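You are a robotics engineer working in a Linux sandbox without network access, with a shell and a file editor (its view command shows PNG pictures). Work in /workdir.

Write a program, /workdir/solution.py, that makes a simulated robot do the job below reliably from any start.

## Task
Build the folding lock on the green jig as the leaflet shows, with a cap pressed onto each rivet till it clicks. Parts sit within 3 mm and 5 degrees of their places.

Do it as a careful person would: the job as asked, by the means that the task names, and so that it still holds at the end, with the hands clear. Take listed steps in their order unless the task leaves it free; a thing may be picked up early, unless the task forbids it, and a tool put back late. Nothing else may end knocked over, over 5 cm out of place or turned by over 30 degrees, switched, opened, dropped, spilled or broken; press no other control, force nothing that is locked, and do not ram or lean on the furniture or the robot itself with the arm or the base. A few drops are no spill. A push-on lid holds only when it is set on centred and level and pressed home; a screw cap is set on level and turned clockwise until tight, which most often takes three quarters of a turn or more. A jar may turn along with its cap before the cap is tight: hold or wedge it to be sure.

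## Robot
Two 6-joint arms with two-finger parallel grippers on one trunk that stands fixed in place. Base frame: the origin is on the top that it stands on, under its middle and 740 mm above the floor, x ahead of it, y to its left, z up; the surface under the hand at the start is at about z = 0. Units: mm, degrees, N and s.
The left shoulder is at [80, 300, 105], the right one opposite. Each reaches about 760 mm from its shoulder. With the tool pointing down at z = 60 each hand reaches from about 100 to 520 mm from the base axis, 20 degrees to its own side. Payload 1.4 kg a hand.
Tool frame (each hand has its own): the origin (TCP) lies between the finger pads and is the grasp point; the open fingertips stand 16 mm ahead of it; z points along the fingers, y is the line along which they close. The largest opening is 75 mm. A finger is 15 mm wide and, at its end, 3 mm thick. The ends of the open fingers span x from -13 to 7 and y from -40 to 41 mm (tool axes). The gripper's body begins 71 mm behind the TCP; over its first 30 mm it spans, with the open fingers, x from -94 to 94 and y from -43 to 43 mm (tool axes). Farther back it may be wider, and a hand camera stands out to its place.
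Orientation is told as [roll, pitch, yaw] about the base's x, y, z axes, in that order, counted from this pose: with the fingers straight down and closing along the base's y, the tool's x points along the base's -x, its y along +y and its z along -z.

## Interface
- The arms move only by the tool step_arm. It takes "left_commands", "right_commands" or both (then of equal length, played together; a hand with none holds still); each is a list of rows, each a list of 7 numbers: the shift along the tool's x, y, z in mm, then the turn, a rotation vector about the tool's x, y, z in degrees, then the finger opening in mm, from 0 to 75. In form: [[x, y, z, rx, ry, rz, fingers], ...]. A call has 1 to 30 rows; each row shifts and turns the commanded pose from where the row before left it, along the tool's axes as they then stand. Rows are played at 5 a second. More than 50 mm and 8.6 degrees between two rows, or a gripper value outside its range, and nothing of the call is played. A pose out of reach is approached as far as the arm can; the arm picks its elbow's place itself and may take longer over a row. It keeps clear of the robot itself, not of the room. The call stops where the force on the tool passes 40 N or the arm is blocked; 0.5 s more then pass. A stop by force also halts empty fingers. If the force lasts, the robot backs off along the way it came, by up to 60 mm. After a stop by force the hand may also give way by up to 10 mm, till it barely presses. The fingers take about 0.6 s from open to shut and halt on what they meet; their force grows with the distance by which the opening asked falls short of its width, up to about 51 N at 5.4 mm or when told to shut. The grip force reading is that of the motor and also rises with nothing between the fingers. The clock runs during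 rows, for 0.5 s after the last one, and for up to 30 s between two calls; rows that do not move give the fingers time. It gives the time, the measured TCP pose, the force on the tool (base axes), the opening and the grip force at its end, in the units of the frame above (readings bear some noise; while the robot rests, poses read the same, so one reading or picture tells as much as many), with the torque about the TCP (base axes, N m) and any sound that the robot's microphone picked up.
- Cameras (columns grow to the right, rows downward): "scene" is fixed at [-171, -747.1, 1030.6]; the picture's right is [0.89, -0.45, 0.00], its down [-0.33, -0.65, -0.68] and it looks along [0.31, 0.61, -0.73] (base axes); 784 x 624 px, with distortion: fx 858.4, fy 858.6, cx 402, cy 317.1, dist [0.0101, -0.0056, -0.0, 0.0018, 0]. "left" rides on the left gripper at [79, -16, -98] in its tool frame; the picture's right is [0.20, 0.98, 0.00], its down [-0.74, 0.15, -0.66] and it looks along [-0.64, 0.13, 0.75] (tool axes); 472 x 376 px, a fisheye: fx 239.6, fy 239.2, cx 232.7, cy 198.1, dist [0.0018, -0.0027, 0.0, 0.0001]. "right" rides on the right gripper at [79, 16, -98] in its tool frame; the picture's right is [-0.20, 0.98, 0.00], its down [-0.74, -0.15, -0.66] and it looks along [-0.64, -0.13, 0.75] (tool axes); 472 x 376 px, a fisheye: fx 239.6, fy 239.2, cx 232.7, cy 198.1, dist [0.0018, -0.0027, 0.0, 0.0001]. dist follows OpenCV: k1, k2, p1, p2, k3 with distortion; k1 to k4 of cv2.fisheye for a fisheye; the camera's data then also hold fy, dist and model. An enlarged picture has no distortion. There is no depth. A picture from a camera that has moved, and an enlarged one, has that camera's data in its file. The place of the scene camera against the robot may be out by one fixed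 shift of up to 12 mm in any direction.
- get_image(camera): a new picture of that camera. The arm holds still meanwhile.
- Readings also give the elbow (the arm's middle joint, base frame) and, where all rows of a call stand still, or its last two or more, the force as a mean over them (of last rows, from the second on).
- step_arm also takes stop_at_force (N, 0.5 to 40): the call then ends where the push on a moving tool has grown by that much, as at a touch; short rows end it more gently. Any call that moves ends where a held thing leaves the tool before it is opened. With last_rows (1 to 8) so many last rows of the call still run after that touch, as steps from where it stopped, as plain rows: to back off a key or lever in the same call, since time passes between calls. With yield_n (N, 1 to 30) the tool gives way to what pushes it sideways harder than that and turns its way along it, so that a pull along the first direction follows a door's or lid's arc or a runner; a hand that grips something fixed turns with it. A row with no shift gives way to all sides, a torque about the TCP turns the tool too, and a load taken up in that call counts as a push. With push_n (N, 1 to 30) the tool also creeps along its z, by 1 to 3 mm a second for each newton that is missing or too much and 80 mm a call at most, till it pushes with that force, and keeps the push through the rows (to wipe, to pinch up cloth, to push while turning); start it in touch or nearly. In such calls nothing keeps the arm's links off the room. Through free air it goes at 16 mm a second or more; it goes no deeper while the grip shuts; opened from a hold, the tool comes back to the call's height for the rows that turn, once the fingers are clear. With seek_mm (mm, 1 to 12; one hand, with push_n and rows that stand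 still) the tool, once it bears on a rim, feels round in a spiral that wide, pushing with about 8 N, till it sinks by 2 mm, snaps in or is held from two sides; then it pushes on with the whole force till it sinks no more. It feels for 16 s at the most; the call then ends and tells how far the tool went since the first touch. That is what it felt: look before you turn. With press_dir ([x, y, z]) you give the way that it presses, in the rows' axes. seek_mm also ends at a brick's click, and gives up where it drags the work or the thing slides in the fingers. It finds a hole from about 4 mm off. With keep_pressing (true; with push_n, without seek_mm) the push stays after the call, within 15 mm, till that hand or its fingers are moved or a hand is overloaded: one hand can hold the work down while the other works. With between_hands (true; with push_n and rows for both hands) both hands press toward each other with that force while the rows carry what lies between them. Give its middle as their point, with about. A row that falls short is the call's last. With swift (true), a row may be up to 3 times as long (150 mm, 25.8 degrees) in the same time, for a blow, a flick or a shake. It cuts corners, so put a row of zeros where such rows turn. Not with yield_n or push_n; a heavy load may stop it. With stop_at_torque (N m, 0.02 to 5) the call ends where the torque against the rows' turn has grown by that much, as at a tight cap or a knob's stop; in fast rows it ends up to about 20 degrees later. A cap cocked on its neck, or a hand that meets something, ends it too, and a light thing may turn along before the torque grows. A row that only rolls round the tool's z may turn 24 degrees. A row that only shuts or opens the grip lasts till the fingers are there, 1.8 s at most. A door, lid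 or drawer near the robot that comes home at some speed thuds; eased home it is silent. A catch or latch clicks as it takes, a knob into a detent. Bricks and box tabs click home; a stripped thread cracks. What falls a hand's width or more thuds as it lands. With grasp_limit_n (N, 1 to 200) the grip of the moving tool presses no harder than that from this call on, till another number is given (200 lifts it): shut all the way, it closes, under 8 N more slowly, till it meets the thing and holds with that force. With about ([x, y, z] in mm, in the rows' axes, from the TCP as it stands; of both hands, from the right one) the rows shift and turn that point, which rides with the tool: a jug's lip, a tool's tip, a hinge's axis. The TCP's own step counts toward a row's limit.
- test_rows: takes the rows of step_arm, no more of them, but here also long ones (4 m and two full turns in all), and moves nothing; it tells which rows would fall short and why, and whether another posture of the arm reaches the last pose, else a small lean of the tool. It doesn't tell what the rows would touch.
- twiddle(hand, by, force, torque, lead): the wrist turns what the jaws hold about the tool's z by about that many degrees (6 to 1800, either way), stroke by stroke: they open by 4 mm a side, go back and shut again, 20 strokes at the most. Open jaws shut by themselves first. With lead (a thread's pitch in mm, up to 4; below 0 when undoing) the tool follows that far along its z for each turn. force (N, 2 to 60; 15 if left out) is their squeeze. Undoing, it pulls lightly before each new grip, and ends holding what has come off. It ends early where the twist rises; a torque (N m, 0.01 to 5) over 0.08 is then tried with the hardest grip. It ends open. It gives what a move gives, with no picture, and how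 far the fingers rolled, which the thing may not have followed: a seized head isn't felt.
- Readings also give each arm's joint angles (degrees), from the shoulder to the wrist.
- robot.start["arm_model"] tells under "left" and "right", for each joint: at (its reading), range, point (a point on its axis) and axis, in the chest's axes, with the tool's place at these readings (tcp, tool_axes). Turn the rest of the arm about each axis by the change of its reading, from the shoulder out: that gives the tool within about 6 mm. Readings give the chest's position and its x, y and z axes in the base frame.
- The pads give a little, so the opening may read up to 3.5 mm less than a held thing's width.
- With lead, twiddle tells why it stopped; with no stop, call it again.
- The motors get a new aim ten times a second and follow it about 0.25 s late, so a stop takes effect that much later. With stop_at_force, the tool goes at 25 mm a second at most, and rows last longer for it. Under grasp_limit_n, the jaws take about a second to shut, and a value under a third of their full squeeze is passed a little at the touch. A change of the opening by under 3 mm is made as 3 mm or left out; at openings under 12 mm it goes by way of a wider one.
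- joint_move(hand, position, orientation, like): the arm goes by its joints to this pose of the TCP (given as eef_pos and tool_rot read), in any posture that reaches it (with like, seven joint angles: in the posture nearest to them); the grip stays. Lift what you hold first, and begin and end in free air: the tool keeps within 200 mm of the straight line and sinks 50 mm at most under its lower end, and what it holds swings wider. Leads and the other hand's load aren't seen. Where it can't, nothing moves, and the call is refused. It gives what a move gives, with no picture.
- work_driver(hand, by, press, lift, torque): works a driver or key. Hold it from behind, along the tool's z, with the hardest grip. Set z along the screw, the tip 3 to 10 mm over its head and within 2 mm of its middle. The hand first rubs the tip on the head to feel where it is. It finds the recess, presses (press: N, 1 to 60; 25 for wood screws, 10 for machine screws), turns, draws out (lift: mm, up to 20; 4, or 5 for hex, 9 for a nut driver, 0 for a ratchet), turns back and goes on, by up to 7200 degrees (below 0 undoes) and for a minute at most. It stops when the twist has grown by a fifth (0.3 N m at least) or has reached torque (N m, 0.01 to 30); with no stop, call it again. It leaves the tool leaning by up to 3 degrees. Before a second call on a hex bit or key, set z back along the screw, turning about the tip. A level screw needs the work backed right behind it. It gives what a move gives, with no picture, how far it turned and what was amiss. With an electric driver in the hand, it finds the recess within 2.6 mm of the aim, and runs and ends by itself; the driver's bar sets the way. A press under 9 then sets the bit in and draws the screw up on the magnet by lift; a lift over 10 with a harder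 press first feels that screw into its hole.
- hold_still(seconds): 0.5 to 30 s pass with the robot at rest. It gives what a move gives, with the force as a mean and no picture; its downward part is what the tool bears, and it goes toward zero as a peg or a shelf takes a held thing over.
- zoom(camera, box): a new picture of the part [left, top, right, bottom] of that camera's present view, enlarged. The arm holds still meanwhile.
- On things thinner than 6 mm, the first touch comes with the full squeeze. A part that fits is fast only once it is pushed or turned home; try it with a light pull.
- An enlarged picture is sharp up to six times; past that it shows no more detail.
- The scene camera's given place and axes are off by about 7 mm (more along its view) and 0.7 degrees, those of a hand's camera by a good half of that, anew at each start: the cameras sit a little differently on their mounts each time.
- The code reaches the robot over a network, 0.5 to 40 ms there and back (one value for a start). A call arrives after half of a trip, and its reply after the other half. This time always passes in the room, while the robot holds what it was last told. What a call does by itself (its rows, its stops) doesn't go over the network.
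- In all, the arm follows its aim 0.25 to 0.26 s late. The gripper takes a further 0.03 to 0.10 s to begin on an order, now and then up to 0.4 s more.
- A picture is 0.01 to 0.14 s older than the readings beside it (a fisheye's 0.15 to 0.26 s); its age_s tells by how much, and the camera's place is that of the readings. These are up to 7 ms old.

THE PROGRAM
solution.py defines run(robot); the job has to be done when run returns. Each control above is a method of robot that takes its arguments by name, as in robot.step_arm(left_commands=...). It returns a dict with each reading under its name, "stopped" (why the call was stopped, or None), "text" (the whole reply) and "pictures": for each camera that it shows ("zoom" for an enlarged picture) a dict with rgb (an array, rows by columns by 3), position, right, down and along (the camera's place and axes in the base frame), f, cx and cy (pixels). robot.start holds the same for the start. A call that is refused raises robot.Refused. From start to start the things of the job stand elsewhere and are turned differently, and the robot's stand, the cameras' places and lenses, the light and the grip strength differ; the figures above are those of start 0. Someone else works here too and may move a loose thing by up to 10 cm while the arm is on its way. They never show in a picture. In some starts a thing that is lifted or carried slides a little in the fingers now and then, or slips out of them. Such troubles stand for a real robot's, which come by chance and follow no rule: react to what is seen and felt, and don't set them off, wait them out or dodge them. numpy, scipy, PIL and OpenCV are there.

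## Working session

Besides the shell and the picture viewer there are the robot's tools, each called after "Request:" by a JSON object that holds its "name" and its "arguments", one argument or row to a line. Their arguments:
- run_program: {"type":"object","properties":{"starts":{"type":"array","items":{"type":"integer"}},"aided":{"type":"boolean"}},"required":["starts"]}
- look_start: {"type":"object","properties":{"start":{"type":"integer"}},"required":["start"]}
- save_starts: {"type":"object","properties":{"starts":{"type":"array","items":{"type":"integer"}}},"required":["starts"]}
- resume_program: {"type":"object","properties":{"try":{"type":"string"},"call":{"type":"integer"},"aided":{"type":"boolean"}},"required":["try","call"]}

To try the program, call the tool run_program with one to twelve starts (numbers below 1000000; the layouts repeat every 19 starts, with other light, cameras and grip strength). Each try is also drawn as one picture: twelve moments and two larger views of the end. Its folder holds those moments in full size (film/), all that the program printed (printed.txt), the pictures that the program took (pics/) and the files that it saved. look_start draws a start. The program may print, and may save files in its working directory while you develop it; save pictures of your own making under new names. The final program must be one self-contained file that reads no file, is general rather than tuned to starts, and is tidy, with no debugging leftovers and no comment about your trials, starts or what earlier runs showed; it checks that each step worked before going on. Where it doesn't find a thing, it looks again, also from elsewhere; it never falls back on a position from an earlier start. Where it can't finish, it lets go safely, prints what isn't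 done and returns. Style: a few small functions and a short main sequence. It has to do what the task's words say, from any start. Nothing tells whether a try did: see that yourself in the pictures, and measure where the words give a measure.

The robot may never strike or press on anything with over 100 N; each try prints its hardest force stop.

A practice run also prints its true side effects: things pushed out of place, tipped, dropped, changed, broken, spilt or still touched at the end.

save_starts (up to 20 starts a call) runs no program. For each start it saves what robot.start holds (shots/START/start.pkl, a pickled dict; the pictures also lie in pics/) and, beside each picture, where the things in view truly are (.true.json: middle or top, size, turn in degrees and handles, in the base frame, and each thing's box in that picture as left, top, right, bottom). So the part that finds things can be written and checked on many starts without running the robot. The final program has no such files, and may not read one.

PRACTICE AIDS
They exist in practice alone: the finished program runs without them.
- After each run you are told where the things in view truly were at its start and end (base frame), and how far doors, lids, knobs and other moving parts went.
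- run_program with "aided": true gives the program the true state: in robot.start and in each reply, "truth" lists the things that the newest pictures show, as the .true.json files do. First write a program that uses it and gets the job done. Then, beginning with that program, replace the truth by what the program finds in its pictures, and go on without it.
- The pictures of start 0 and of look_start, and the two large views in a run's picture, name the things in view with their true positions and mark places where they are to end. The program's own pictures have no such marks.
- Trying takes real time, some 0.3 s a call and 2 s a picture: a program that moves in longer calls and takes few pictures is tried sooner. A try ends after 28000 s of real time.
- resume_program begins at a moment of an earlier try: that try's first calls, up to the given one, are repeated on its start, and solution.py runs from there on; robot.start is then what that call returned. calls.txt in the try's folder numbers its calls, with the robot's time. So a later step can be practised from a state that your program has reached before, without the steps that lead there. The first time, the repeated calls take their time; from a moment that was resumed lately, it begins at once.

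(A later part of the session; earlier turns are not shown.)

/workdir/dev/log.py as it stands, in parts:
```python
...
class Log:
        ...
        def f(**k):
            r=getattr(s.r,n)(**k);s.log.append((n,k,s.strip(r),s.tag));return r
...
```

Request:
{"name": "run_program", "arguments": {
  "starts": [49,54,39,38],
  "aided": true
}}

```text
start 49: the program ran to its end; ended at 719 s after 461 calls; force stops 1, the hardest at 44 N; side effects: link rivet5 is still touched; picture: runs/017_start49/film.png
truly, at the start (base frame, mm): green link jig middle [305.0, 15.0, 19.0], turned -90.0 degrees; steel rivet middle [426.0, -223.0, 22.0], turned -116.0 degrees; steel rivet middle [292.0, -341.0, 22.0], turned -178.0 degrees; steel rivet middle [330.0, -322.0, 22.0], turned -153.0 degrees; steel rivet middle [291.0, -257.0, 22.0], turned -45.0 degrees; steel rivet middle [209.0, -231.0, 22.0], turned -127.0 degrees; steel rivet middle [202.0, -359.0, 22.0], turned 26.0 degrees; black link middle [205.0, 335.0, 21.0], turned -90.0 degrees; black link middle [253.0, 335.0, 21.0], turned -90.0 degrees; black link middle [301.0, 335.0, 21.0], turned -90.0 degrees; black link middle [349.0, 335.0, 21.0], turned -90.0 degrees; black link middle [397.0, 335.0, 21.0], turned -90.0 degrees; black link middle [445.0, 335.0, 21.0], turned -90.0 degrees; orange lock head middle [496.0, -341.0, 20.0], turned 63.0 degrees; orange rivet cap middle [209.0, -399.0, 15.0], turned 76.0 degrees; orange rivet cap middle [287.0, -211.0, 15.0], turned -160.0 degrees
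truly, at the end (base frame, mm): green link jig middle [305.0, 15.0, 19.0], turned -90.0 degrees; steel rivet middle [272.0, -59.0, 21.0], turned -138.0 degrees; steel rivet middle [364.0, 104.0, 22.0], turned 164.0 degrees; steel rivet middle [259.0, 37.0, 21.0], turned -134.0 degrees; steel rivet middle [376.0, -5.0, 22.0], turned 57.0 degrees; steel rivet middle [367.0, -93.0, 28.0], turned 33.0 degrees; steel rivet middle [162.0, -119.0, 64.0], turned -95.0 degrees; black link middle [205.0, 335.0, 21.0], turned -90.0 degrees; black link middle [253.0, 335.0, 21.0], turned -90.0 degrees; black link middle [301.0, 335.0, 21.0], turned -90.0 degrees; black link middle [349.0, 335.0, 21.0], turned -90.0 degrees; black link middle [397.0, 335.0, 21.0], turned -90.0 degrees; black link middle [445.0, 335.0, 21.0], turned -90.0 degrees; orange lock head middle [496.0, -340.0, 20.0], turned 63.0 degrees; orange rivet cap middle [209.0, -399.0, 15.0], turned 76.0 degrees; orange rivet cap middle [287.0, -200.0, 10.0], turned -163.0 degrees
14  0.25] [ 0.06 -0.11 -0.03]
[385]   approach x4 [-0.49 -0.99 -1.7  -0.14  0.55 -0.03]
[387]   hold 0.15 w8.6 [-2.16  0.26  9.01  0.55  1.5   0.42]
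[387]   jig 0.54 at tool [ 0.14 -0.13  0.16] [-0.18 -0.04  0.11]
[391]   approach x4 [-0.44  0.46  0.21  0.15 -0.01  0.09]
[393]   push 3: gap -11.3 [-1.91 -5.44] [0.1, 0.0, 1.1] []
[398]   jig 0.54 at tool [-0.6   0.57 -0.54] [-0.15 -0.07  0.01]
[398]   seat 0.44 [0.65 1.22 6.38] tilt 3.9 yaw 0.0
[398] pick right rivet [ 199.17 -356.6    21.94] tilt 1 ypr [-76.   5.  -0.]
[400]   examine 0.79 [-1.2   1.58 -0.01  0.04 -0.07 -0.18]
[402]   approach x2 [ 0.71 -0.61  0.09 -0.    0.01  0.12]
[406]   hold 0.78 w8.6 [-0.85  0.15 -0.25 -0.25 -0.16 -0.02]
[406] BUILD right rivet 6 ypr [-60.   6.  -0.] t=638 real 624
[409]   hold 0.62 w8.6 [ 0.04  0.03 -0.1  -0.02 -0.07 -0.01]
[409]   jig 0.56 at tool [ 0.61 -0.37 -0.41] [-0.31  0.46  0.11]
[413]   approach x4 [-0.27 -0.07 -0.08 -0.12 -0.01  0.08]
[415]   hold 0.21 w8.6 [  4.71  -0.36   2.5    0.13 -14.73   0.04]
[415]   jig 0.52 at tool [ 0.27  0.19 -0.07] [ 0.13 -0.08 -0.06]
[419]   approach x4 [ 1.13 -0.91 -0.44  0.41 -0.22 -0.09]
[421]   hold 0.33 w8.6 [  4.04  -0.44  -3.65   0.94 -13.23   0.46]
[421]   jig 0.56 at tool [-0.42 -0.5  -0.1 ] [ 0.01 -0.04  0.11]
[425]   approach x4 [-0.79  2.11  5.06  1.27  0.22  0.06]
[427]   hold 0.30 w8.6 [-7.5   0.17  3.61 -0.39 -2.45 -0.3 ]
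[427]   jig 0.53 at tool [ 0.96 -1.51 -1.41] [ 0.01 -0.7   0.02]
[431]   approach x4 [ 0.23  0.2  -0.31 -0.01 -0.17 -0.15]
[433]   hold 0.26 w8.6 [-2.29  0.11  1.92 -0.17 -2.84 -0.11]
[433]   jig 0.54 at tool [ 0.21 -0.23  0.07] [-0.1  -0.2  -0.04]
[437]   approach x4 [-0.72 -2.11 -2.01 -0.58  0.33 -0.27]
[439]   push 3: gap 2.8 [-0.48 -1.16] [-0.4, -0.8, 9.4] []
[443]   approach x4 [-0.86 -1.   -0.97 -0.02 -0.22  0.11]
[445]   hold 0.20 w8.6 [ -5.52  -0.03  -0.21  -0.22 -14.83  -0.21]
[445]   jig 0.56 at tool [ 0.47 -0.38 -0.42] [-0.4  -0.08  0.24]
[449]   approach x4 [ 0.47  2.17 10.62  1.29  0.31 -0.63]
[451]   hold 0.19 w8.6 [-3.91 -0.15 -5.87 -0.14 10.86 -0.15]
[451]   jig 0.32 at tool [-4.83 -2.89 -3.94] [ 2.18 -1.02 -0.02]
Trouble: stopped in row 5 (right hand): the force on the tool passed its limit at 44 N (the readings are from after the stop); the commanded pose is now the measured one
[454] down right [140. -80.   0.] tilt 0 ypr [-165.   43.   -0.]
Trouble: the arm fell short
[458] down right [130. -90.   0.] tilt 0 ypr [-165.   43.   -0.]
Trouble: the arm fell short
[461] built 5

start 54: the program ran to its end; ended at 636 s after 399 calls; force stops 0; side effects: none; picture: runs/017_start54/film.png
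truly, at the start (base frame, mm): green link jig middle [306.0, -39.0, 19.0], turned -94.0 degrees; steel rivet middle [388.0, -477.0, 7.0], turned -146.0 degrees; steel rivet middle [320.0, -374.0, 22.0], turned 145.0 degrees; steel rivet middle [415.0, -404.0, 22.0], turned 24.0 degrees; steel rivet middle [379.0, -310.0, 22.0], turned -153.0 degrees; steel rivet middle [299.0, -446.0, 22.0], turned 91.0 degrees; steel rivet middle [307.0, -415.0, 22.0], turned -90.0 degrees; black link middle [255.0, 285.0, 21.0], turned -90.0 degrees; black link middle [303.0, 285.0, 21.0], turned -90.0 degrees; black link middle [351.0, 285.0, 21.0], turned -90.0 degrees; black link middle [399.0, 285.0, 21.0], turned -90.0 degrees; black link middle [447.0, 285.0, 21.0], turned -90.0 degrees; black link middle [495.0, 285.0, 21.0], turned -90.0 degrees; orange lock head middle [527.0, -328.0, 24.0], turned 125.0 degrees; orange rivet cap middle [428.0, -485.0, 6.0], turned 13.0 degrees; orange rivet cap middle [284.0, -312.0, 15.0], turned 14.0 degrees
truly, at the end (base frame, mm): green link jig middle [306.0, -39.0, 19.0], turned -94.0 degrees; steel rivet middle [97.0, -112.0, 7.0], turned 128.0 degrees; steel rivet middle [244.0, -83.0, 28.0], turned 12.0 degrees; steel rivet middle [366.0, -170.0, 21.0], turned -9.0 degrees; steel rivet middle [265.0, -35.0, 21.0], turned -164.0 degrees; steel rivet middle [363.0, 44.0, 21.0], turned -144.0 degrees; steel rivet middle [365.0, -51.0, 27.0], turned -176.0 degrees; black link middle [255.0, 285.0, 21.0], turned -90.0 degrees; black link middle [303.0, 285.0, 21.0], turned -90.0 degrees; black link middle [351.0, 285.0, 21.0], turned -90.0 degrees; black link middle [399.0, 285.0, 21.0], turned -90.0 degrees; black link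 middle [447.0, 285.0, 21.0], turned -90.0 degrees; black link middle [495.0, 285.0, 21.0], turned -90.0 degrees; orange lock head middle [528.0, -328.0, 24.0], turned 125.0 degrees; orange rivet cap middle [428.0, -485.0, 6.0], turned 13.0 degrees; orange rivet cap middle [284.0, -312.0, 15.0], turned 14.0 degrees
 [-0.91 -0.3 ] [-3.3, -1.0, 1.8] []
[323]   jig 0.59 at tool [-1.5  -0.26  0.17] [-0.02 -0.01  0.11]
[323]   seat 0.33 [ 0.87  1.73 -1.57] tilt 4.9 yaw 0.0
[323] pick right rivet [ 416.77 -404.06   21.51] tilt 0 ypr [-122.    6.    0.]
[325]   examine 0.75 [ 1.55 -0.61  0.01  0.13  0.67  0.13]
[326]   approach x1 [-0.4   0.13  0.42  0.28 -0.    0.11]
[330]   hold 0.70 w8.6 [0.45 0.04 0.15 0.15 0.38 0.01]
[330] BUILD right rivet 5 ypr [-79.   6.   0.] t=537 real 514
[333]   hold 0.65 w8.6 [ 0.08  0.01 -0.13  0.03 -0.11 -0.01]
[333]   jig 0.68 at tool [ 1.19 -0.08  0.14] [ 0.17  0.32 -0.16]
[337]   approach x4 [ 0.63 -0.37  0.01  0.12 -0.24  0.05]
[339]   hold 0.22 w8.6 [  5.94  -0.37   2.99  -0.5  -13.83  -0.1 ]
[339]   jig 0.64 at tool [-0.09  0.46 -0.59] [-0.24 -0.04  0.02]
[343]   approach x4 [ 0.82  0.18 -1.29 -0.06  0.16  0.01]
[345]   hold 0.34 w8.6 [-1.    0.32  2.7  -0.15  6.73 -0.05]
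[345]   jig 0.61 at tool [ 0.42 -0.96 -0.25] [-0.1  -0.15 -0.07]
[349]   approach x4 [ 0.4   0.43 -2.09 -0.05  0.45  0.08]
[351]   hold 0.35 w8.6 [ 1.84  0.63  0.88 -0.06  3.29 -0.02]
[351]   jig 0.63 at tool [-0.13  0.87  0.57] [0.23 0.1  0.17]
[355]   approach x4 [-0.21 -0.44  0.94  0.23 -0.11  0.01]
[357]   hold 0.25 w8.6 [  4.21   0.17   5.52  -0.26 -10.43  -0.07]
[357]   jig 0.63 at tool [-0.47  0.17  0.08] [-0.01 -0.03  0.03]
[361]   approach x4 [ 1.15 -0.34 -0.89  0.23  0.26 -0.19]
[363]   push 3: gap -5.3 [-1.47 -3.54] [-0.2, -0.7, 1.9] []
[368]   jig 0.62 at tool [ 0.03 -1.   -0.01] [-0.11  0.02 -0.17]
[368]   seat 0.47 [-0.64  0.91  6.49] tilt 1.0 yaw 0.0
[368] pick right rivet [ 390.13 -476.57    6.29] tilt 99 ypr [-93. -15.  -0.]
[370]   examine 0.62 [ 0.15  0.77  0.53  0.26 -0.88  0.02]
[372]   approach x2 [-0.31 -0.08  0.94  0.09 -0.04  0.05]
[376]   hold 0.75 w14.4 [-1.08  0.19  1.4   0.23  0.22  0.54]
[376] down right [ 112.27 -110.      8.56] tilt 99 ypr [-179.   -9.    0.]
[379]   hold 0.60 w14.4 [-2.98 -0.34  5.16  0.26 -3.28  0.66]
[379] down right [ 112.27 -110.      8.56] tilt 99 ypr [-179.   -6.    0.]
[381]   hold 0.59 w14.4 [-0.48 -0.19  0.74 -0.14 -0.31 -0.35]
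[384]   approach x3 [-0.21 -1.15 -0.6   0.16 -0.05  0.08]
[387] pick right rivet [ 100.   -110.      6.62] tilt 99 ypr [180.  39.   0.]
Trouble: the arm fell short
[391] pick right rivet [ 100.   -110.      6.62] tilt 99 ypr [180.  39.   0.]
Trouble: the arm fell short
[395] pick right rivet [ 100.   -110.      6.62] tilt 99 ypr [180.  39.   0.]
Trouble: the arm fell short
[399] built 5

start 39: the program ran to its end; ended at 1116 s after 697 calls; force stops 0; side effects: link rivet2 is still touched; picture: runs/017_start39/film.png
truly, at the start (base frame, mm): green link jig middle [355.0, 65.0, 19.0], turned -90.0 degrees; steel rivet middle [289.0, -315.0, 22.0], turned -42.0 degrees; steel rivet middle [266.0, -254.0, 22.0], turned -114.0 degrees; steel rivet middle [301.0, -375.0, 7.0], turned -145.0 degrees; steel rivet middle [474.0, -226.0, 22.0], turned 119.0 degrees; steel rivet middle [302.0, -205.0, 22.0], turned 25.0 degrees; steel rivet middle [394.0, -345.0, 22.0], turned -57.0 degrees; black link middle [255.0, 385.0, 21.0], turned -90.0 degrees; black link middle [303.0, 385.0, 21.0], turned -90.0 degrees; black link middle [351.0, 385.0, 21.0], turned -90.0 degrees; black link middle [399.0, 385.0, 21.0], turned -90.0 degrees; black link middle [447.0, 385.0, 21.0], turned -90.0 degrees; black link middle [495.0, 385.0, 21.0], turned -90.0 degrees; orange lock head middle [493.0, -340.0, 24.0], turned -22.0 degrees; orange rivet cap middle [242.0, -343.0, 15.0], turned -80.0 degrees; orange rivet cap middle [194.0, -383.0, 9.0], turned 150.0 degrees
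truly, at the end (base frame, mm): green link jig middle [355.0, 65.0, 19.0], turned -90.0 degrees; steel rivet middle [311.0, 82.0, 27.0], turned 145.0 degrees; steel rivet middle [409.0, 41.0, 22.0], turned -17.0 degrees; steel rivet middle [284.0, -54.0, 55.0], turned 136.0 degrees; steel rivet middle [407.0, -21.0, 30.0], turned 146.0 degrees; steel rivet middle [430.0, 173.0, 21.0], turned 142.0 degrees; steel rivet middle [276.0, 23.0, 28.0], turned 21.0 degrees; black link middle [255.0, 385.0, 21.0], turned -90.0 degrees; black link middle [303.0, 385.0, 21.0], turned -90.0 degrees; black link middle [351.0, 385.0, 21.0], turned -90.0 degrees; black link middle [399.0, 385.0, 21.0], turned -90.0 degrees; black link middle [447.0, 385.0, 21.0], turned -90.0 degrees; black link middle [495.0, 385.0, 21.0], turned -90.0 degrees; orange lock head middle [493.0, -340.0, 24.0], turned -22.0 degrees; orange rivet cap middle [242.0, -343.0, 15.0], turned -80.0 degrees; orange rivet cap middle [194.0, -383.0, 9.0], turned 150.0 degrees
  0.46  0.25]
[614]   approach x4 [-0.86 -0.99 -1.66  0.3   0.17 -0.02]
[616]   hold 0.39 w8.6 [ 4.36 -0.33 -1.51 -0.14  7.53 -0.04]
[616]   jig 0.51 at tool [ 0.96 -0.56  0.09] [ 0.05 -0.01 -0.24]
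[620]   approach x4 [-1.5  -0.04 -0.27  0.38  0.38 -0.4 ]
[622]   push 3: gap 4.3 [ 1.01 -0.17] [-2.9, 0.8, 11.6] []
[626]   approach x4 [-0.13 -0.54  0.08  0.29  0.12  0.02]
[628]   hold 0.36 w8.6 [ 2.87  0.36 -0.49  0.12  5.54  0.01]
[628]   jig 0.49 at tool [-0.23  0.9  -1.32] [ 0.12  0.24 -0.14]
[632]   approach x4 [ 1.26 -0.17 -0.57  0.15 -0.24 -0.14]
[634]   hold 0.23 w8.6 [  3.51   0.38   4.55   0.39 -14.97   0.08]
[634]   jig 0.48 at tool [ 0.7  -0.58  0.38] [ 0.05 -0.28 -0.02]
[638]   approach x4 [-0.94  1.18 -3.19  0.24 -0.25  0.1 ]
[640]   hold 0.51 w8.6 [  2.08   1.25  -1.65   0.19 -11.71   0.1 ]
[640]   jig 0.50 at tool [ 0.13 -0.2   0.54] [-0.23  0.21 -0.15]
[644]   approach x4 [ 0.27  0.    2.63 -0.25 -0.4  -0.06]
[646]   hold 0.51 w8.6 [-3.25 -0.06  2.98  0.32  8.39  0.16]
[646]   jig 0.50 at tool [-0.41  0.9  -0.45] [-0.22 -0.02 -0.03]
[650]   approach x4 [ 0.42 -1.23 -1.93  0.06  0.   -0.36]
[652]   hold 0.47 w8.6 [  0.35   0.04  -1.95   0.33 -12.12   0.17]
[652]   jig 0.50 at tool [ 0.27 -0.91  1.08] [ 0.05 -0.12  0.03]
[656]   approach x4 [ 0.56 -0.26  1.73  0.08 -0.41  0.12]
[658]   push 3: gap 5.3 [0.18 0.16] [-2.2, -1.0, 8.4] []
[662]   approach x4 [-0.13  0.33  1.13  0.21 -0.01 -0.02]
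[664]   hold 0.42 w8.6 [-3.55 -0.57  1.2  -0.1  -0.96 -0.01]
[664]   jig 0.52 at tool [-0.5   1.91 -0.95] [-0.33  0.18 -0.2 ]
[668]   approach x4 [ 0.68 -0.56 -0.46 -0.43 -0.04 -0.06]
[670]   hold 0.42 w8.6 [-0.99  0.5   0.15  0.32  0.28  0.21]
[670]   jig 0.52 at tool [ 0.66 -0.9  -0.07] [-0.02 -0.01 -0.17]
[674]   approach x4 [-1.21  0.42 -0.74  0.35  0.98 -0.3 ]
[676]   hold 0.44 w8.6 [ 0.69 -0.07 -0.34 -0.02  1.73 -0.  ]
[676]   jig 0.52 at tool [-0.69  0.24  0.3 ] [ 0.05 -0.16  0.19]
[680]   approach x4 [-0.16 -0.2  -0.31  0.13  0.08 -0.14]
[682]   hold 0.45 w8.6 [-0.25 -0.13 -0.58 -0.2  -2.03 -0.08]
[682]   jig 0.52 at tool [0.1  0.07 0.41] [0.05 0.05 0.  ]
[686]   approach x4 [-0.05  0.01 -0.39 -0.1  -0.2   0.02]
[688]   hold 0.42 w8.6 [-0.5   0.7   0.9   0.01  0.39 -0.  ]
[688]   jig 0.52 at tool [ 0.67 -0.86 -0.45] [-0.1   0.06 -0.13]
[692]   approach x4 [ 0.58  0.45  0.08  0.16 -0.14 -0.08]
[694]   push 3: gap 4.3 [0.73 0.18] [-4.2, 1.3, 8.4] []
[696]   approach x2 [ 0.81 -0.31  0.4   0.1  -0.08 -0.12]
Trouble: rivet 6 does not go in
[697] built 5

start 38: the program ran to its end; ended at 1218 s after 787 calls; force stops 0; side effects: link bar2 is still touched; picture: runs/017_start38/film.png
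truly, at the start (base frame, mm): green link jig middle [252.0, 102.0, 19.0], turned 179.0 degrees; steel rivet middle [412.0, -115.0, 22.0], turned 50.0 degrees; steel rivet middle [300.0, -179.0, 22.0], turned 56.0 degrees; steel rivet middle [277.0, -274.0, 22.0], turned -165.0 degrees; steel rivet middle [316.0, -296.0, 22.0], turned -161.0 degrees; steel rivet middle [274.0, -98.0, 14.0], turned 56.0 degrees; steel rivet middle [240.0, -230.0, 22.0], turned 109.0 degrees; black link middle [205.0, 435.0, 21.0], turned -90.0 degrees; black link middle [253.0, 435.0, 21.0], turned -90.0 degrees; black link middle [301.0, 435.0, 21.0], turned -90.0 degrees; black link middle [349.0, 435.0, 21.0], turned -90.0 degrees; black link middle [397.0, 435.0, 21.0], turned -90.0 degrees; black link middle [445.0, 435.0, 21.0], turned -90.0 degrees; orange lock head middle [437.0, -205.0, 24.0], turned -90.0 degrees; orange rivet cap middle [386.0, -186.0, 15.0], turned -14.0 degrees; orange rivet cap middle [221.0, -119.0, 15.0], turned 22.0 degrees
truly, at the end (base frame, mm): green link jig middle [252.0, 102.0, 19.0], turned 179.0 degrees; steel rivet middle [125.0, 166.0, 28.0], turned -113.0 degrees; steel rivet middle [237.0, 51.0, 23.0], turned 28.0 degrees; steel rivet middle [374.0, 127.0, 21.0], turned 51.0 degrees; steel rivet middle [178.0, 33.0, 28.0], turned 65.0 degrees; steel rivet middle [268.0, 147.0, 27.0], turned 12.0 degrees; steel rivet middle [205.0, 163.0, 27.0], turned 165.0 degrees; black link middle [300.0, 102.0, 21.0], turned 106.0 degrees; black link middle [253.0, 435.0, 21.0], turned -90.0 degrees; black link middle [223.0, 103.0, 54.0], turned 107.0 degrees; black link middle [349.0, 435.0, 21.0], turned -90.0 degrees; black link middle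 [397.0, 435.0, 21.0], turned -90.0 degrees; black link middle [445.0, 435.0, 21.0], turned -90.0 degrees; orange lock head middle [437.0, -205.0, 24.0], turned -90.0 degrees; orange rivet cap middle [386.0, -186.0, 15.0], turned -14.0 degrees; orange rivet cap middle [221.0, -119.0, 15.0], turned 22.0 degrees
 0.88 -0.19 -0.1  -0.47]
[715]   hold 0.84 w23.0 [ 0.51 -0.2  -2.24  0.05  2.05 -0.05]
[715]   jig 0.51 at tool [-0.27 -0.5  -0.01] [ 0.14  0.02 -0.17]
[719]   approach x4 [ 0.88 -0.37  0.47  0.06  0.05  0.27]
[721]   hold 0.83 w23.0 [ 0.05 -0.02 -0.01 -0.04  0.07  0.  ]
[721]   jig 0.50 at tool [-0.09  0.16  0.07] [-0.03  0.08  0.04]
[725]   approach x4 [ 0.21 -0.55  0.83 -0.04 -0.04 -0.01]
[727]   hold 0.83 w23.0 [ 0.   -0.   -0.01 -0.03  0.04 -0.  ]
[727]   jig 0.50 at tool [-0.54  0.06 -0.21] [ 0.18  0.   -0.06]
[731]   approach x4 [ 0.15 -0.05  0.26 -0.03 -0.04 -0.14]
[733]   hold 0.82 w23.0 [ 0.01 -0.   -0.01  0.02  0.05  0.01]
[733]   jig 0.50 at tool [-0.16  0.07  0.08] [0.13 0.02 0.01]
[735]   push 3: gap 5.4 [0.41 0.37] [0.9, -0.2, 6.7] []
[736]   approach x1 [ 0.15  0.4  -0.1   0.17 -0.08  0.21]
[738]   hold 0.79 w23.1 [-0.51  0.01  0.31  0.1  -2.89 -0.03]
[738]   jig 0.49 at tool [-1.39  0.56  0.54] [0.07 0.66 0.03]
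[742]   approach x4 [-0.1  -0.07 -0.17  0.02 -0.04 -0.25]
[744]   hold 0.83 w23.0 [0.   0.02 0.01 0.17 0.03 0.03]
[744]   jig 0.50 at tool [ 0.52  0.18 -0.09] [ 0.08 -0.01  0.02]
[748]   approach x4 [ 0.22  0.73 -0.06  0.    0.    0.29]
[750]   hold 0.83 w23.0 [0.01 0.   0.05 0.07 0.02 0.03]
[750]   jig 0.50 at tool [-0.04  0.36  0.19] [ 0.01 -0.03  0.17]
[752]   push 3: gap 6.0 [-0.3  -0.54] [0.7, -0.4, 5.5] []
[753]   approach x1 [ 0.4  -0.53 -0.12  0.17 -0.1  -0.25]
[755]   hold 0.82 w23.1 [-0.33 -0.01  0.14 -0.04 -2.01  0.09]
[755]   jig 0.50 at tool [-0.73  1.21 -0.72] [0.34 0.   0.08]
[759]   approach x4 [-1.02  0.81 -0.22  0.04  0.11 -0.03]
[761]   hold 0.83 w23.0 [-0.03 -0.   -0.09  0.03  0.25 -0.03]
[761]   jig 0.51 at tool [-0.5  -0.34  0.44] [ 0.05 -0.01 -0.09]
[765]   approach x4 [ 0.26  0.69 -0.87  0.2  -0.05  0.17]
[767]   hold 0.83 w23.0 [ 0.03 -0.    0.03  0.02 -0.05  0.02]
[767]   jig 0.52 at tool [ 0.74 -0.79  1.32] [-0.8   0.39 -0.13]
[771]   approach x4 [-0.39  0.37 -0.45  0.09  0.1  -0.06]
[773]   hold 0.84 w23.0 [ 0.01 -0.01  0.06  0.05 -0.04  0.03]
[773]   jig 0.52 at tool [ 0.19  0.21 -0.01] [ 0.02 -0.03  0.12]
[777]   approach x4 [-0.15 -0.04 -0.71  0.11  0.24 -0.19]
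[779]   hold 0.83 w23.0 [ 0.01  0.01 -0.02 -0.01  0.07 -0.01]
[779]   jig 0.53 at tool [-0.76 -0.37 -0.14] [-0.03  0.06 -0.23]
[783]   approach x4 [-0.29  0.79 -0.94  0.12  0.08 -0.07]
[785]   push 3: gap 5.5 [-0.35  0.52] [-0.5, -0.2, 4.7] []
[786]   approach x1 [ 0.1  -0.49  0.15  0.03  0.06 -0.13]
Trouble: link 3 does not go in
[787] built 7
```

```bash
cd /workdir; grep -v "^$" runs/017_start49/printed.txt | head -90; cat > dev/m.py <<'E'
import sys,glob,cv2,numpy as np
# m.py run from to pattern [cols] [size]
run,a,b,pat=sys.argv[1],int(sys.argv[2]),int(sys.argv[3]),sys.argv[4].split(',')
cols=int(sys.argv[5]) if len(sys.argv)>5 else 4;S=int(sys.argv[6]) if len(sys.argv)>6 else 380
fs=[f for f in sorted(glob.glob(f'/workdir/runs/{run}/dbg/*.jpg')) if a<=int(f.split('/')[-1][:4])<=b and any(p in f.split('/')[-1] for p in pat)]
ims=[cv2.imread(f) for f in fs][:cols*4];ims=[cv2.resize(i,None,fx=S/max(i.shape),fy=S/max(i.shape),interpolation=cv2.INTER_AREA) for i in ims]
h=max(i.shape[0] for i in ims);M=np.zeros((-(-len(ims)//cols)*h,cols*S,3),np.uint8)
for n,i in enumerate(ims): r,c=divmod(n,cols);M[r*h:r*h+i.shape[0],c*S:c*S+i.shape[1]]=i
cv2.imwrite('/workdir/tmp/o.png',M);print(len(fs))
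E
python3 dev/m.py 017_start49 404 422 hold,jig 4 400
```

```text
[130] scan missing [0, 0, 0, 0] real 225
[130] pick right rivet [ 288.68 -337.84   22.07] tilt 1 ypr [-121.   18.    0.]
[133]   examine 0.84 [ 0.37  0.4   0.17  0.12  0.01 -0.18]
[137]   approach x4 [-0.19  0.01  0.24 -0.17  0.09 -0.11]
[141]   hold 0.77 w8.6 [-1.12  0.08  0.36 -0.1   0.14 -0.04]
[141] BUILD right rivet 1 ypr [-60.  18.  -0.] t=276 real 244
[144]   hold 0.72 w8.6 [-0.17 -0.01  0.27 -0.06  0.04 -0.02]
[144]   jig 0.74 at tool [ 0.84 -0.15  1.07] [ 0.31  0.15 -0.25]
[148]   approach x4 [ 0.82  0.83  2.2  -0.01 -0.13 -0.07]
[150]   hold 0.37 w8.6 [ -0.36  -0.33   4.4    0.53 -12.86   0.23]
[150]   jig 0.72 at tool [-0.88  0.45 -0.37] [ 0.11 -0.15  0.13]
[154]   approach x4 [ 0.06 -0.66 -1.53 -0.16  0.04 -0.29]
[156]   hold 0.41 w8.6 [-1.65  0.5   3.02 -0.36 -6.16 -0.21]
[156]   jig 0.70 at tool [-0.71 -0.85 -0.59] [ 0.07 -0.14  0.04]
[160]   approach x4 [-0.45 -0.89 -2.66  0.07  0.13 -0.19]
[162]   hold 0.83 w8.6 [ 2.23 -0.1  -7.8  -0.1  19.02 -0.07]
[162]   jig 0.72 at tool [1.09 0.14 0.5 ] [ 0.1   0.01 -0.04]
[166]   approach x4 [-0.62  0.1   0.82 -0.13  0.03 -0.06]
[168]   hold 0.42 w8.6 [ -1.28   0.41   7.03   0.4  -13.99   0.2 ]
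[168]   jig 0.73 at tool [-0.78  1.05  0.88] [0.14 0.16 0.  ]
[172]   approach x4 [ 1.83  0.24  1.59 -0.2  -0.32 -0.04]
[174]   push 3: gap -3.4 [-0.59 -1.8 ] [-1.2, -0.6, 2.1] []
[179]   jig 0.68 at tool [-0.3   0.15  0.45] [-0.27 -0.2   0.15]
[179]   seat 0.28 [ 2.08  0.78 -6.26] tilt 1.2 yaw 0.0
[179] pick right rivet [ 326.31 -318.71   22.19] tilt 0 ypr [-102.    6.    0.]
[181]   examine 0.74 [ 0.47  0.76 -0.41 -0.04  0.18 -0.95]
[183]   approach x2 [ 0.15  0.39  0.07 -0.07  0.04 -0.1 ]
[187]   hold 0.66 w8.6 [ 0.31  0.06  0.06  0.17 -0.02  0.01]
[187] BUILD right rivet 2 ypr [-45.   6.   0.] t=343 real 316
[190]   hold 0.66 w8.6 [ 0.02  0.03 -0.06 -0.07 -0.06 -0.03]
[190]   jig 0.61 at tool [1.24 0.11 0.93] [-0.61  0.33 -0.29]
[194]   approach x4 [ 1.29  0.2   0.49 -0.12 -0.08 -0.17]
[196]   hold 0.34 w8.6 [ 3.69 -0.3   2.82  0.22  2.    0.02]
[196]   jig 0.60 at tool [-0.16  0.31 -0.27] [-0.03  0.03 -0.01]
[200]   approach x4 [ 0.37  0.2  -0.22 -0.25  0.24 -0.03]
[202]   hold 0.30 w8.6 [ -1.08   0.09   4.17  -0.34 -15.39  -0.06]
[202]   jig 0.61 at tool [ 0.83 -0.68 -0.69] [ 0.03 -0.   -0.15]
[206]   approach x4 [-0.45 -0.35 -1.71  0.09  0.37  0.  ]
[208]   hold 0.32 w8.6 [ -0.38   0.57   1.71   0.08 -17.5    0.04]
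[208]   jig 0.57 at tool [-0.62  0.18 -0.15] [-0.47  0.09  0.27]
[212]   approach x4 [ 1.67  1.26  1.68  0.19  0.08 -0.09]
[214]   hold 0.29 w8.6 [-1.13 -1.04 -2.82  0.33 -1.08  0.22]
[214]   jig 0.61 at tool [ 0.74 -0.67  0.96] [ 0.32 -0.24 -0.02]
[218]   approach x4 [-0.26  0.13  0.43 -0.31 -0.19  0.08]
[220]   push 3: gap 1.6 [-0.38  1.22] [-0.5, -0.8, 3.3] []
[221]   approach x1 [-0.11  0.78  0.34  0.05  0.17  0.12]
[223]   hold 0.29 w8.6 [ 2.01  0.47 -5.5   0.09  3.08  0.08]
[223]   jig 0.62 at tool [ 0.98 -0.11 -0.22] [-0.42 -0.07 -0.08]
[227]   approach x4 [-0.9   0.77 -0.7   0.24 -0.   -0.09]
[229]   hold 0.30 w8.6 [-6.14 -0.14  4.2   0.17 -4.21  0.11]
[229]   jig 0.57 at tool [ 1.55 -0.8   0.49] [-0.32  0.42 -0.25]
[233]   approach x4 [ 0.91  0.53  0.94 -0.1  -0.28 -0.2 ]
[235]   hold 0.24 w8.6 [ 0.36  0.16 -1.31 -0.15 -2.98 -0.14]
[235]   jig 0.61 at tool [-1.02  0.64 -0.13] [ 0.2  -0.15  0.06]
[239]   approach x4 [ 0.27 -1.17 -1.03 -0.14 -0.02 -0.07]
[241]   hold 0.26 w8.6 [-2.51  0.12  6.3   0.09  4.48  0.08]
[241]   jig 0.64 at tool [-0.45 -0.06 -0.08] [ 0.08 -0.36  0.04]
[245]   approach x4 [ 0.71  0.26 -0.68  0.1  -0.18  0.16]
[247]   hold 0.28 w8.6 [ 1.33 -0.1  -2.53  0.28 -3.23  0.16]
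[247]   jig 0.63 at tool [-0.55  0.16  0.05] [0.1  0.2  0.12]
[251]   approach x4 [ 0.98 -0.35 -0.4  -0.33 -0.2  -0.09]
[253]   push 3: gap -4.0 [-0.9  -0.18] [0.8, 2.0, 1.2] []
[258]   jig 0.59 at tool [ 0.06 -0.35 -0.15] [ 0.04 -0.07  0.1 ]
[258]   seat 0.23 [-0.72 -2.1  -6.43] tilt 1.3 yaw 0.0
[258] pick right rivet [ 287.   -254.43   21.77] tilt 0 ypr [-106.   12.    0.]
[260]   examine 0.79 [ 0.33  1.4  -0.14 -0.18  0.02 -0.29]
[262]   approach x2 [0.11 0.27 0.33 0.02 0.09 0.01]
[266]   hold 0.75 w8.6 [-0.49  0.05  1.21  0.17 -0.07  0.03]
[266] BUILD right rivet 3 ypr [-60.  12.   0.] t=446 real 436
[269]   hold 0.79 w8.6 [-0.09 -0.    0.19 -0.08  0.04 -0.04]
[269]   jig 0.63 at tool [ 0.06 -0.18  0.74] [ 0.31  0.12 -0.04]
[273]   approach x4 [-0.7  -0.85 -2.54 -0.35  0.   -0.37]
[275]   hold 0.20 w8.6 [  4.83   0.47   3.21   0.25 -11.68   0.08]
[275]   jig 0.61 at tool [-0.51  0.41  0.18] [ 0.49 -0.07 -0.08]
[279]   approach x4 [-0.26 -0.62 -2.48 -0.14  0.03 -0.14]
[281]   hold 0.33 w8.6 [ -5.67  -0.29  -3.89  -0.03 -16.55  -0.03]
[281]   jig 0.64 at tool [ 1.22 -1.09  0.28] [-0.14 -0.06 -0.08]
[285]   approach x4 [ 0.25 -1.02 -0.41 -0.14  0.27  0.11]
[287]   hold 0.30 w8.6 [-1.54 -0.28  3.6   0.22  0.14  0.15]
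[287]   jig 0.56 at tool [-1.17  0.46 -0.98] [-0.24 -0.1   0.13]
[291]   approach x4 [ 0.96  1.11 -1.25  0.01  0.39 -0.02]
[293]   hold 0.25 w8.6 [-6.44 -0.27 -3.7  -0.27  6.07 -0.17]
[293]   jig 0.57 at tool [ 0.65 -0.81 -1.15] [-0.16 -0.1  -0.11]
[297]   approach x4 [-0.67 -0.23 -0.88 -0.14 -0.07  0.4 ]
[299]   push 3: gap -0.2 [0.09 0.59] [2.2, 0.8, 4.3] []
[304]   jig 0.57 at tool [-1.24  1.15  1.81] [0.27 0.07 0.18]
[304]   seat 0.31 [-0.27  1.06  3.43] tilt 2.3 yaw 0.0
[304] pick right rivet [ 421.63 -218.46   21.58] tilt 1 ypr [-90.   6.   0.]
[306]   examine 0.71 [ 0.55  0.61  0.35 -0.15  0.25  1.15]
[310]   approach x4 [-0.06  0.84 -0.2   0.05 -0.06 -0.2 ]
10
```

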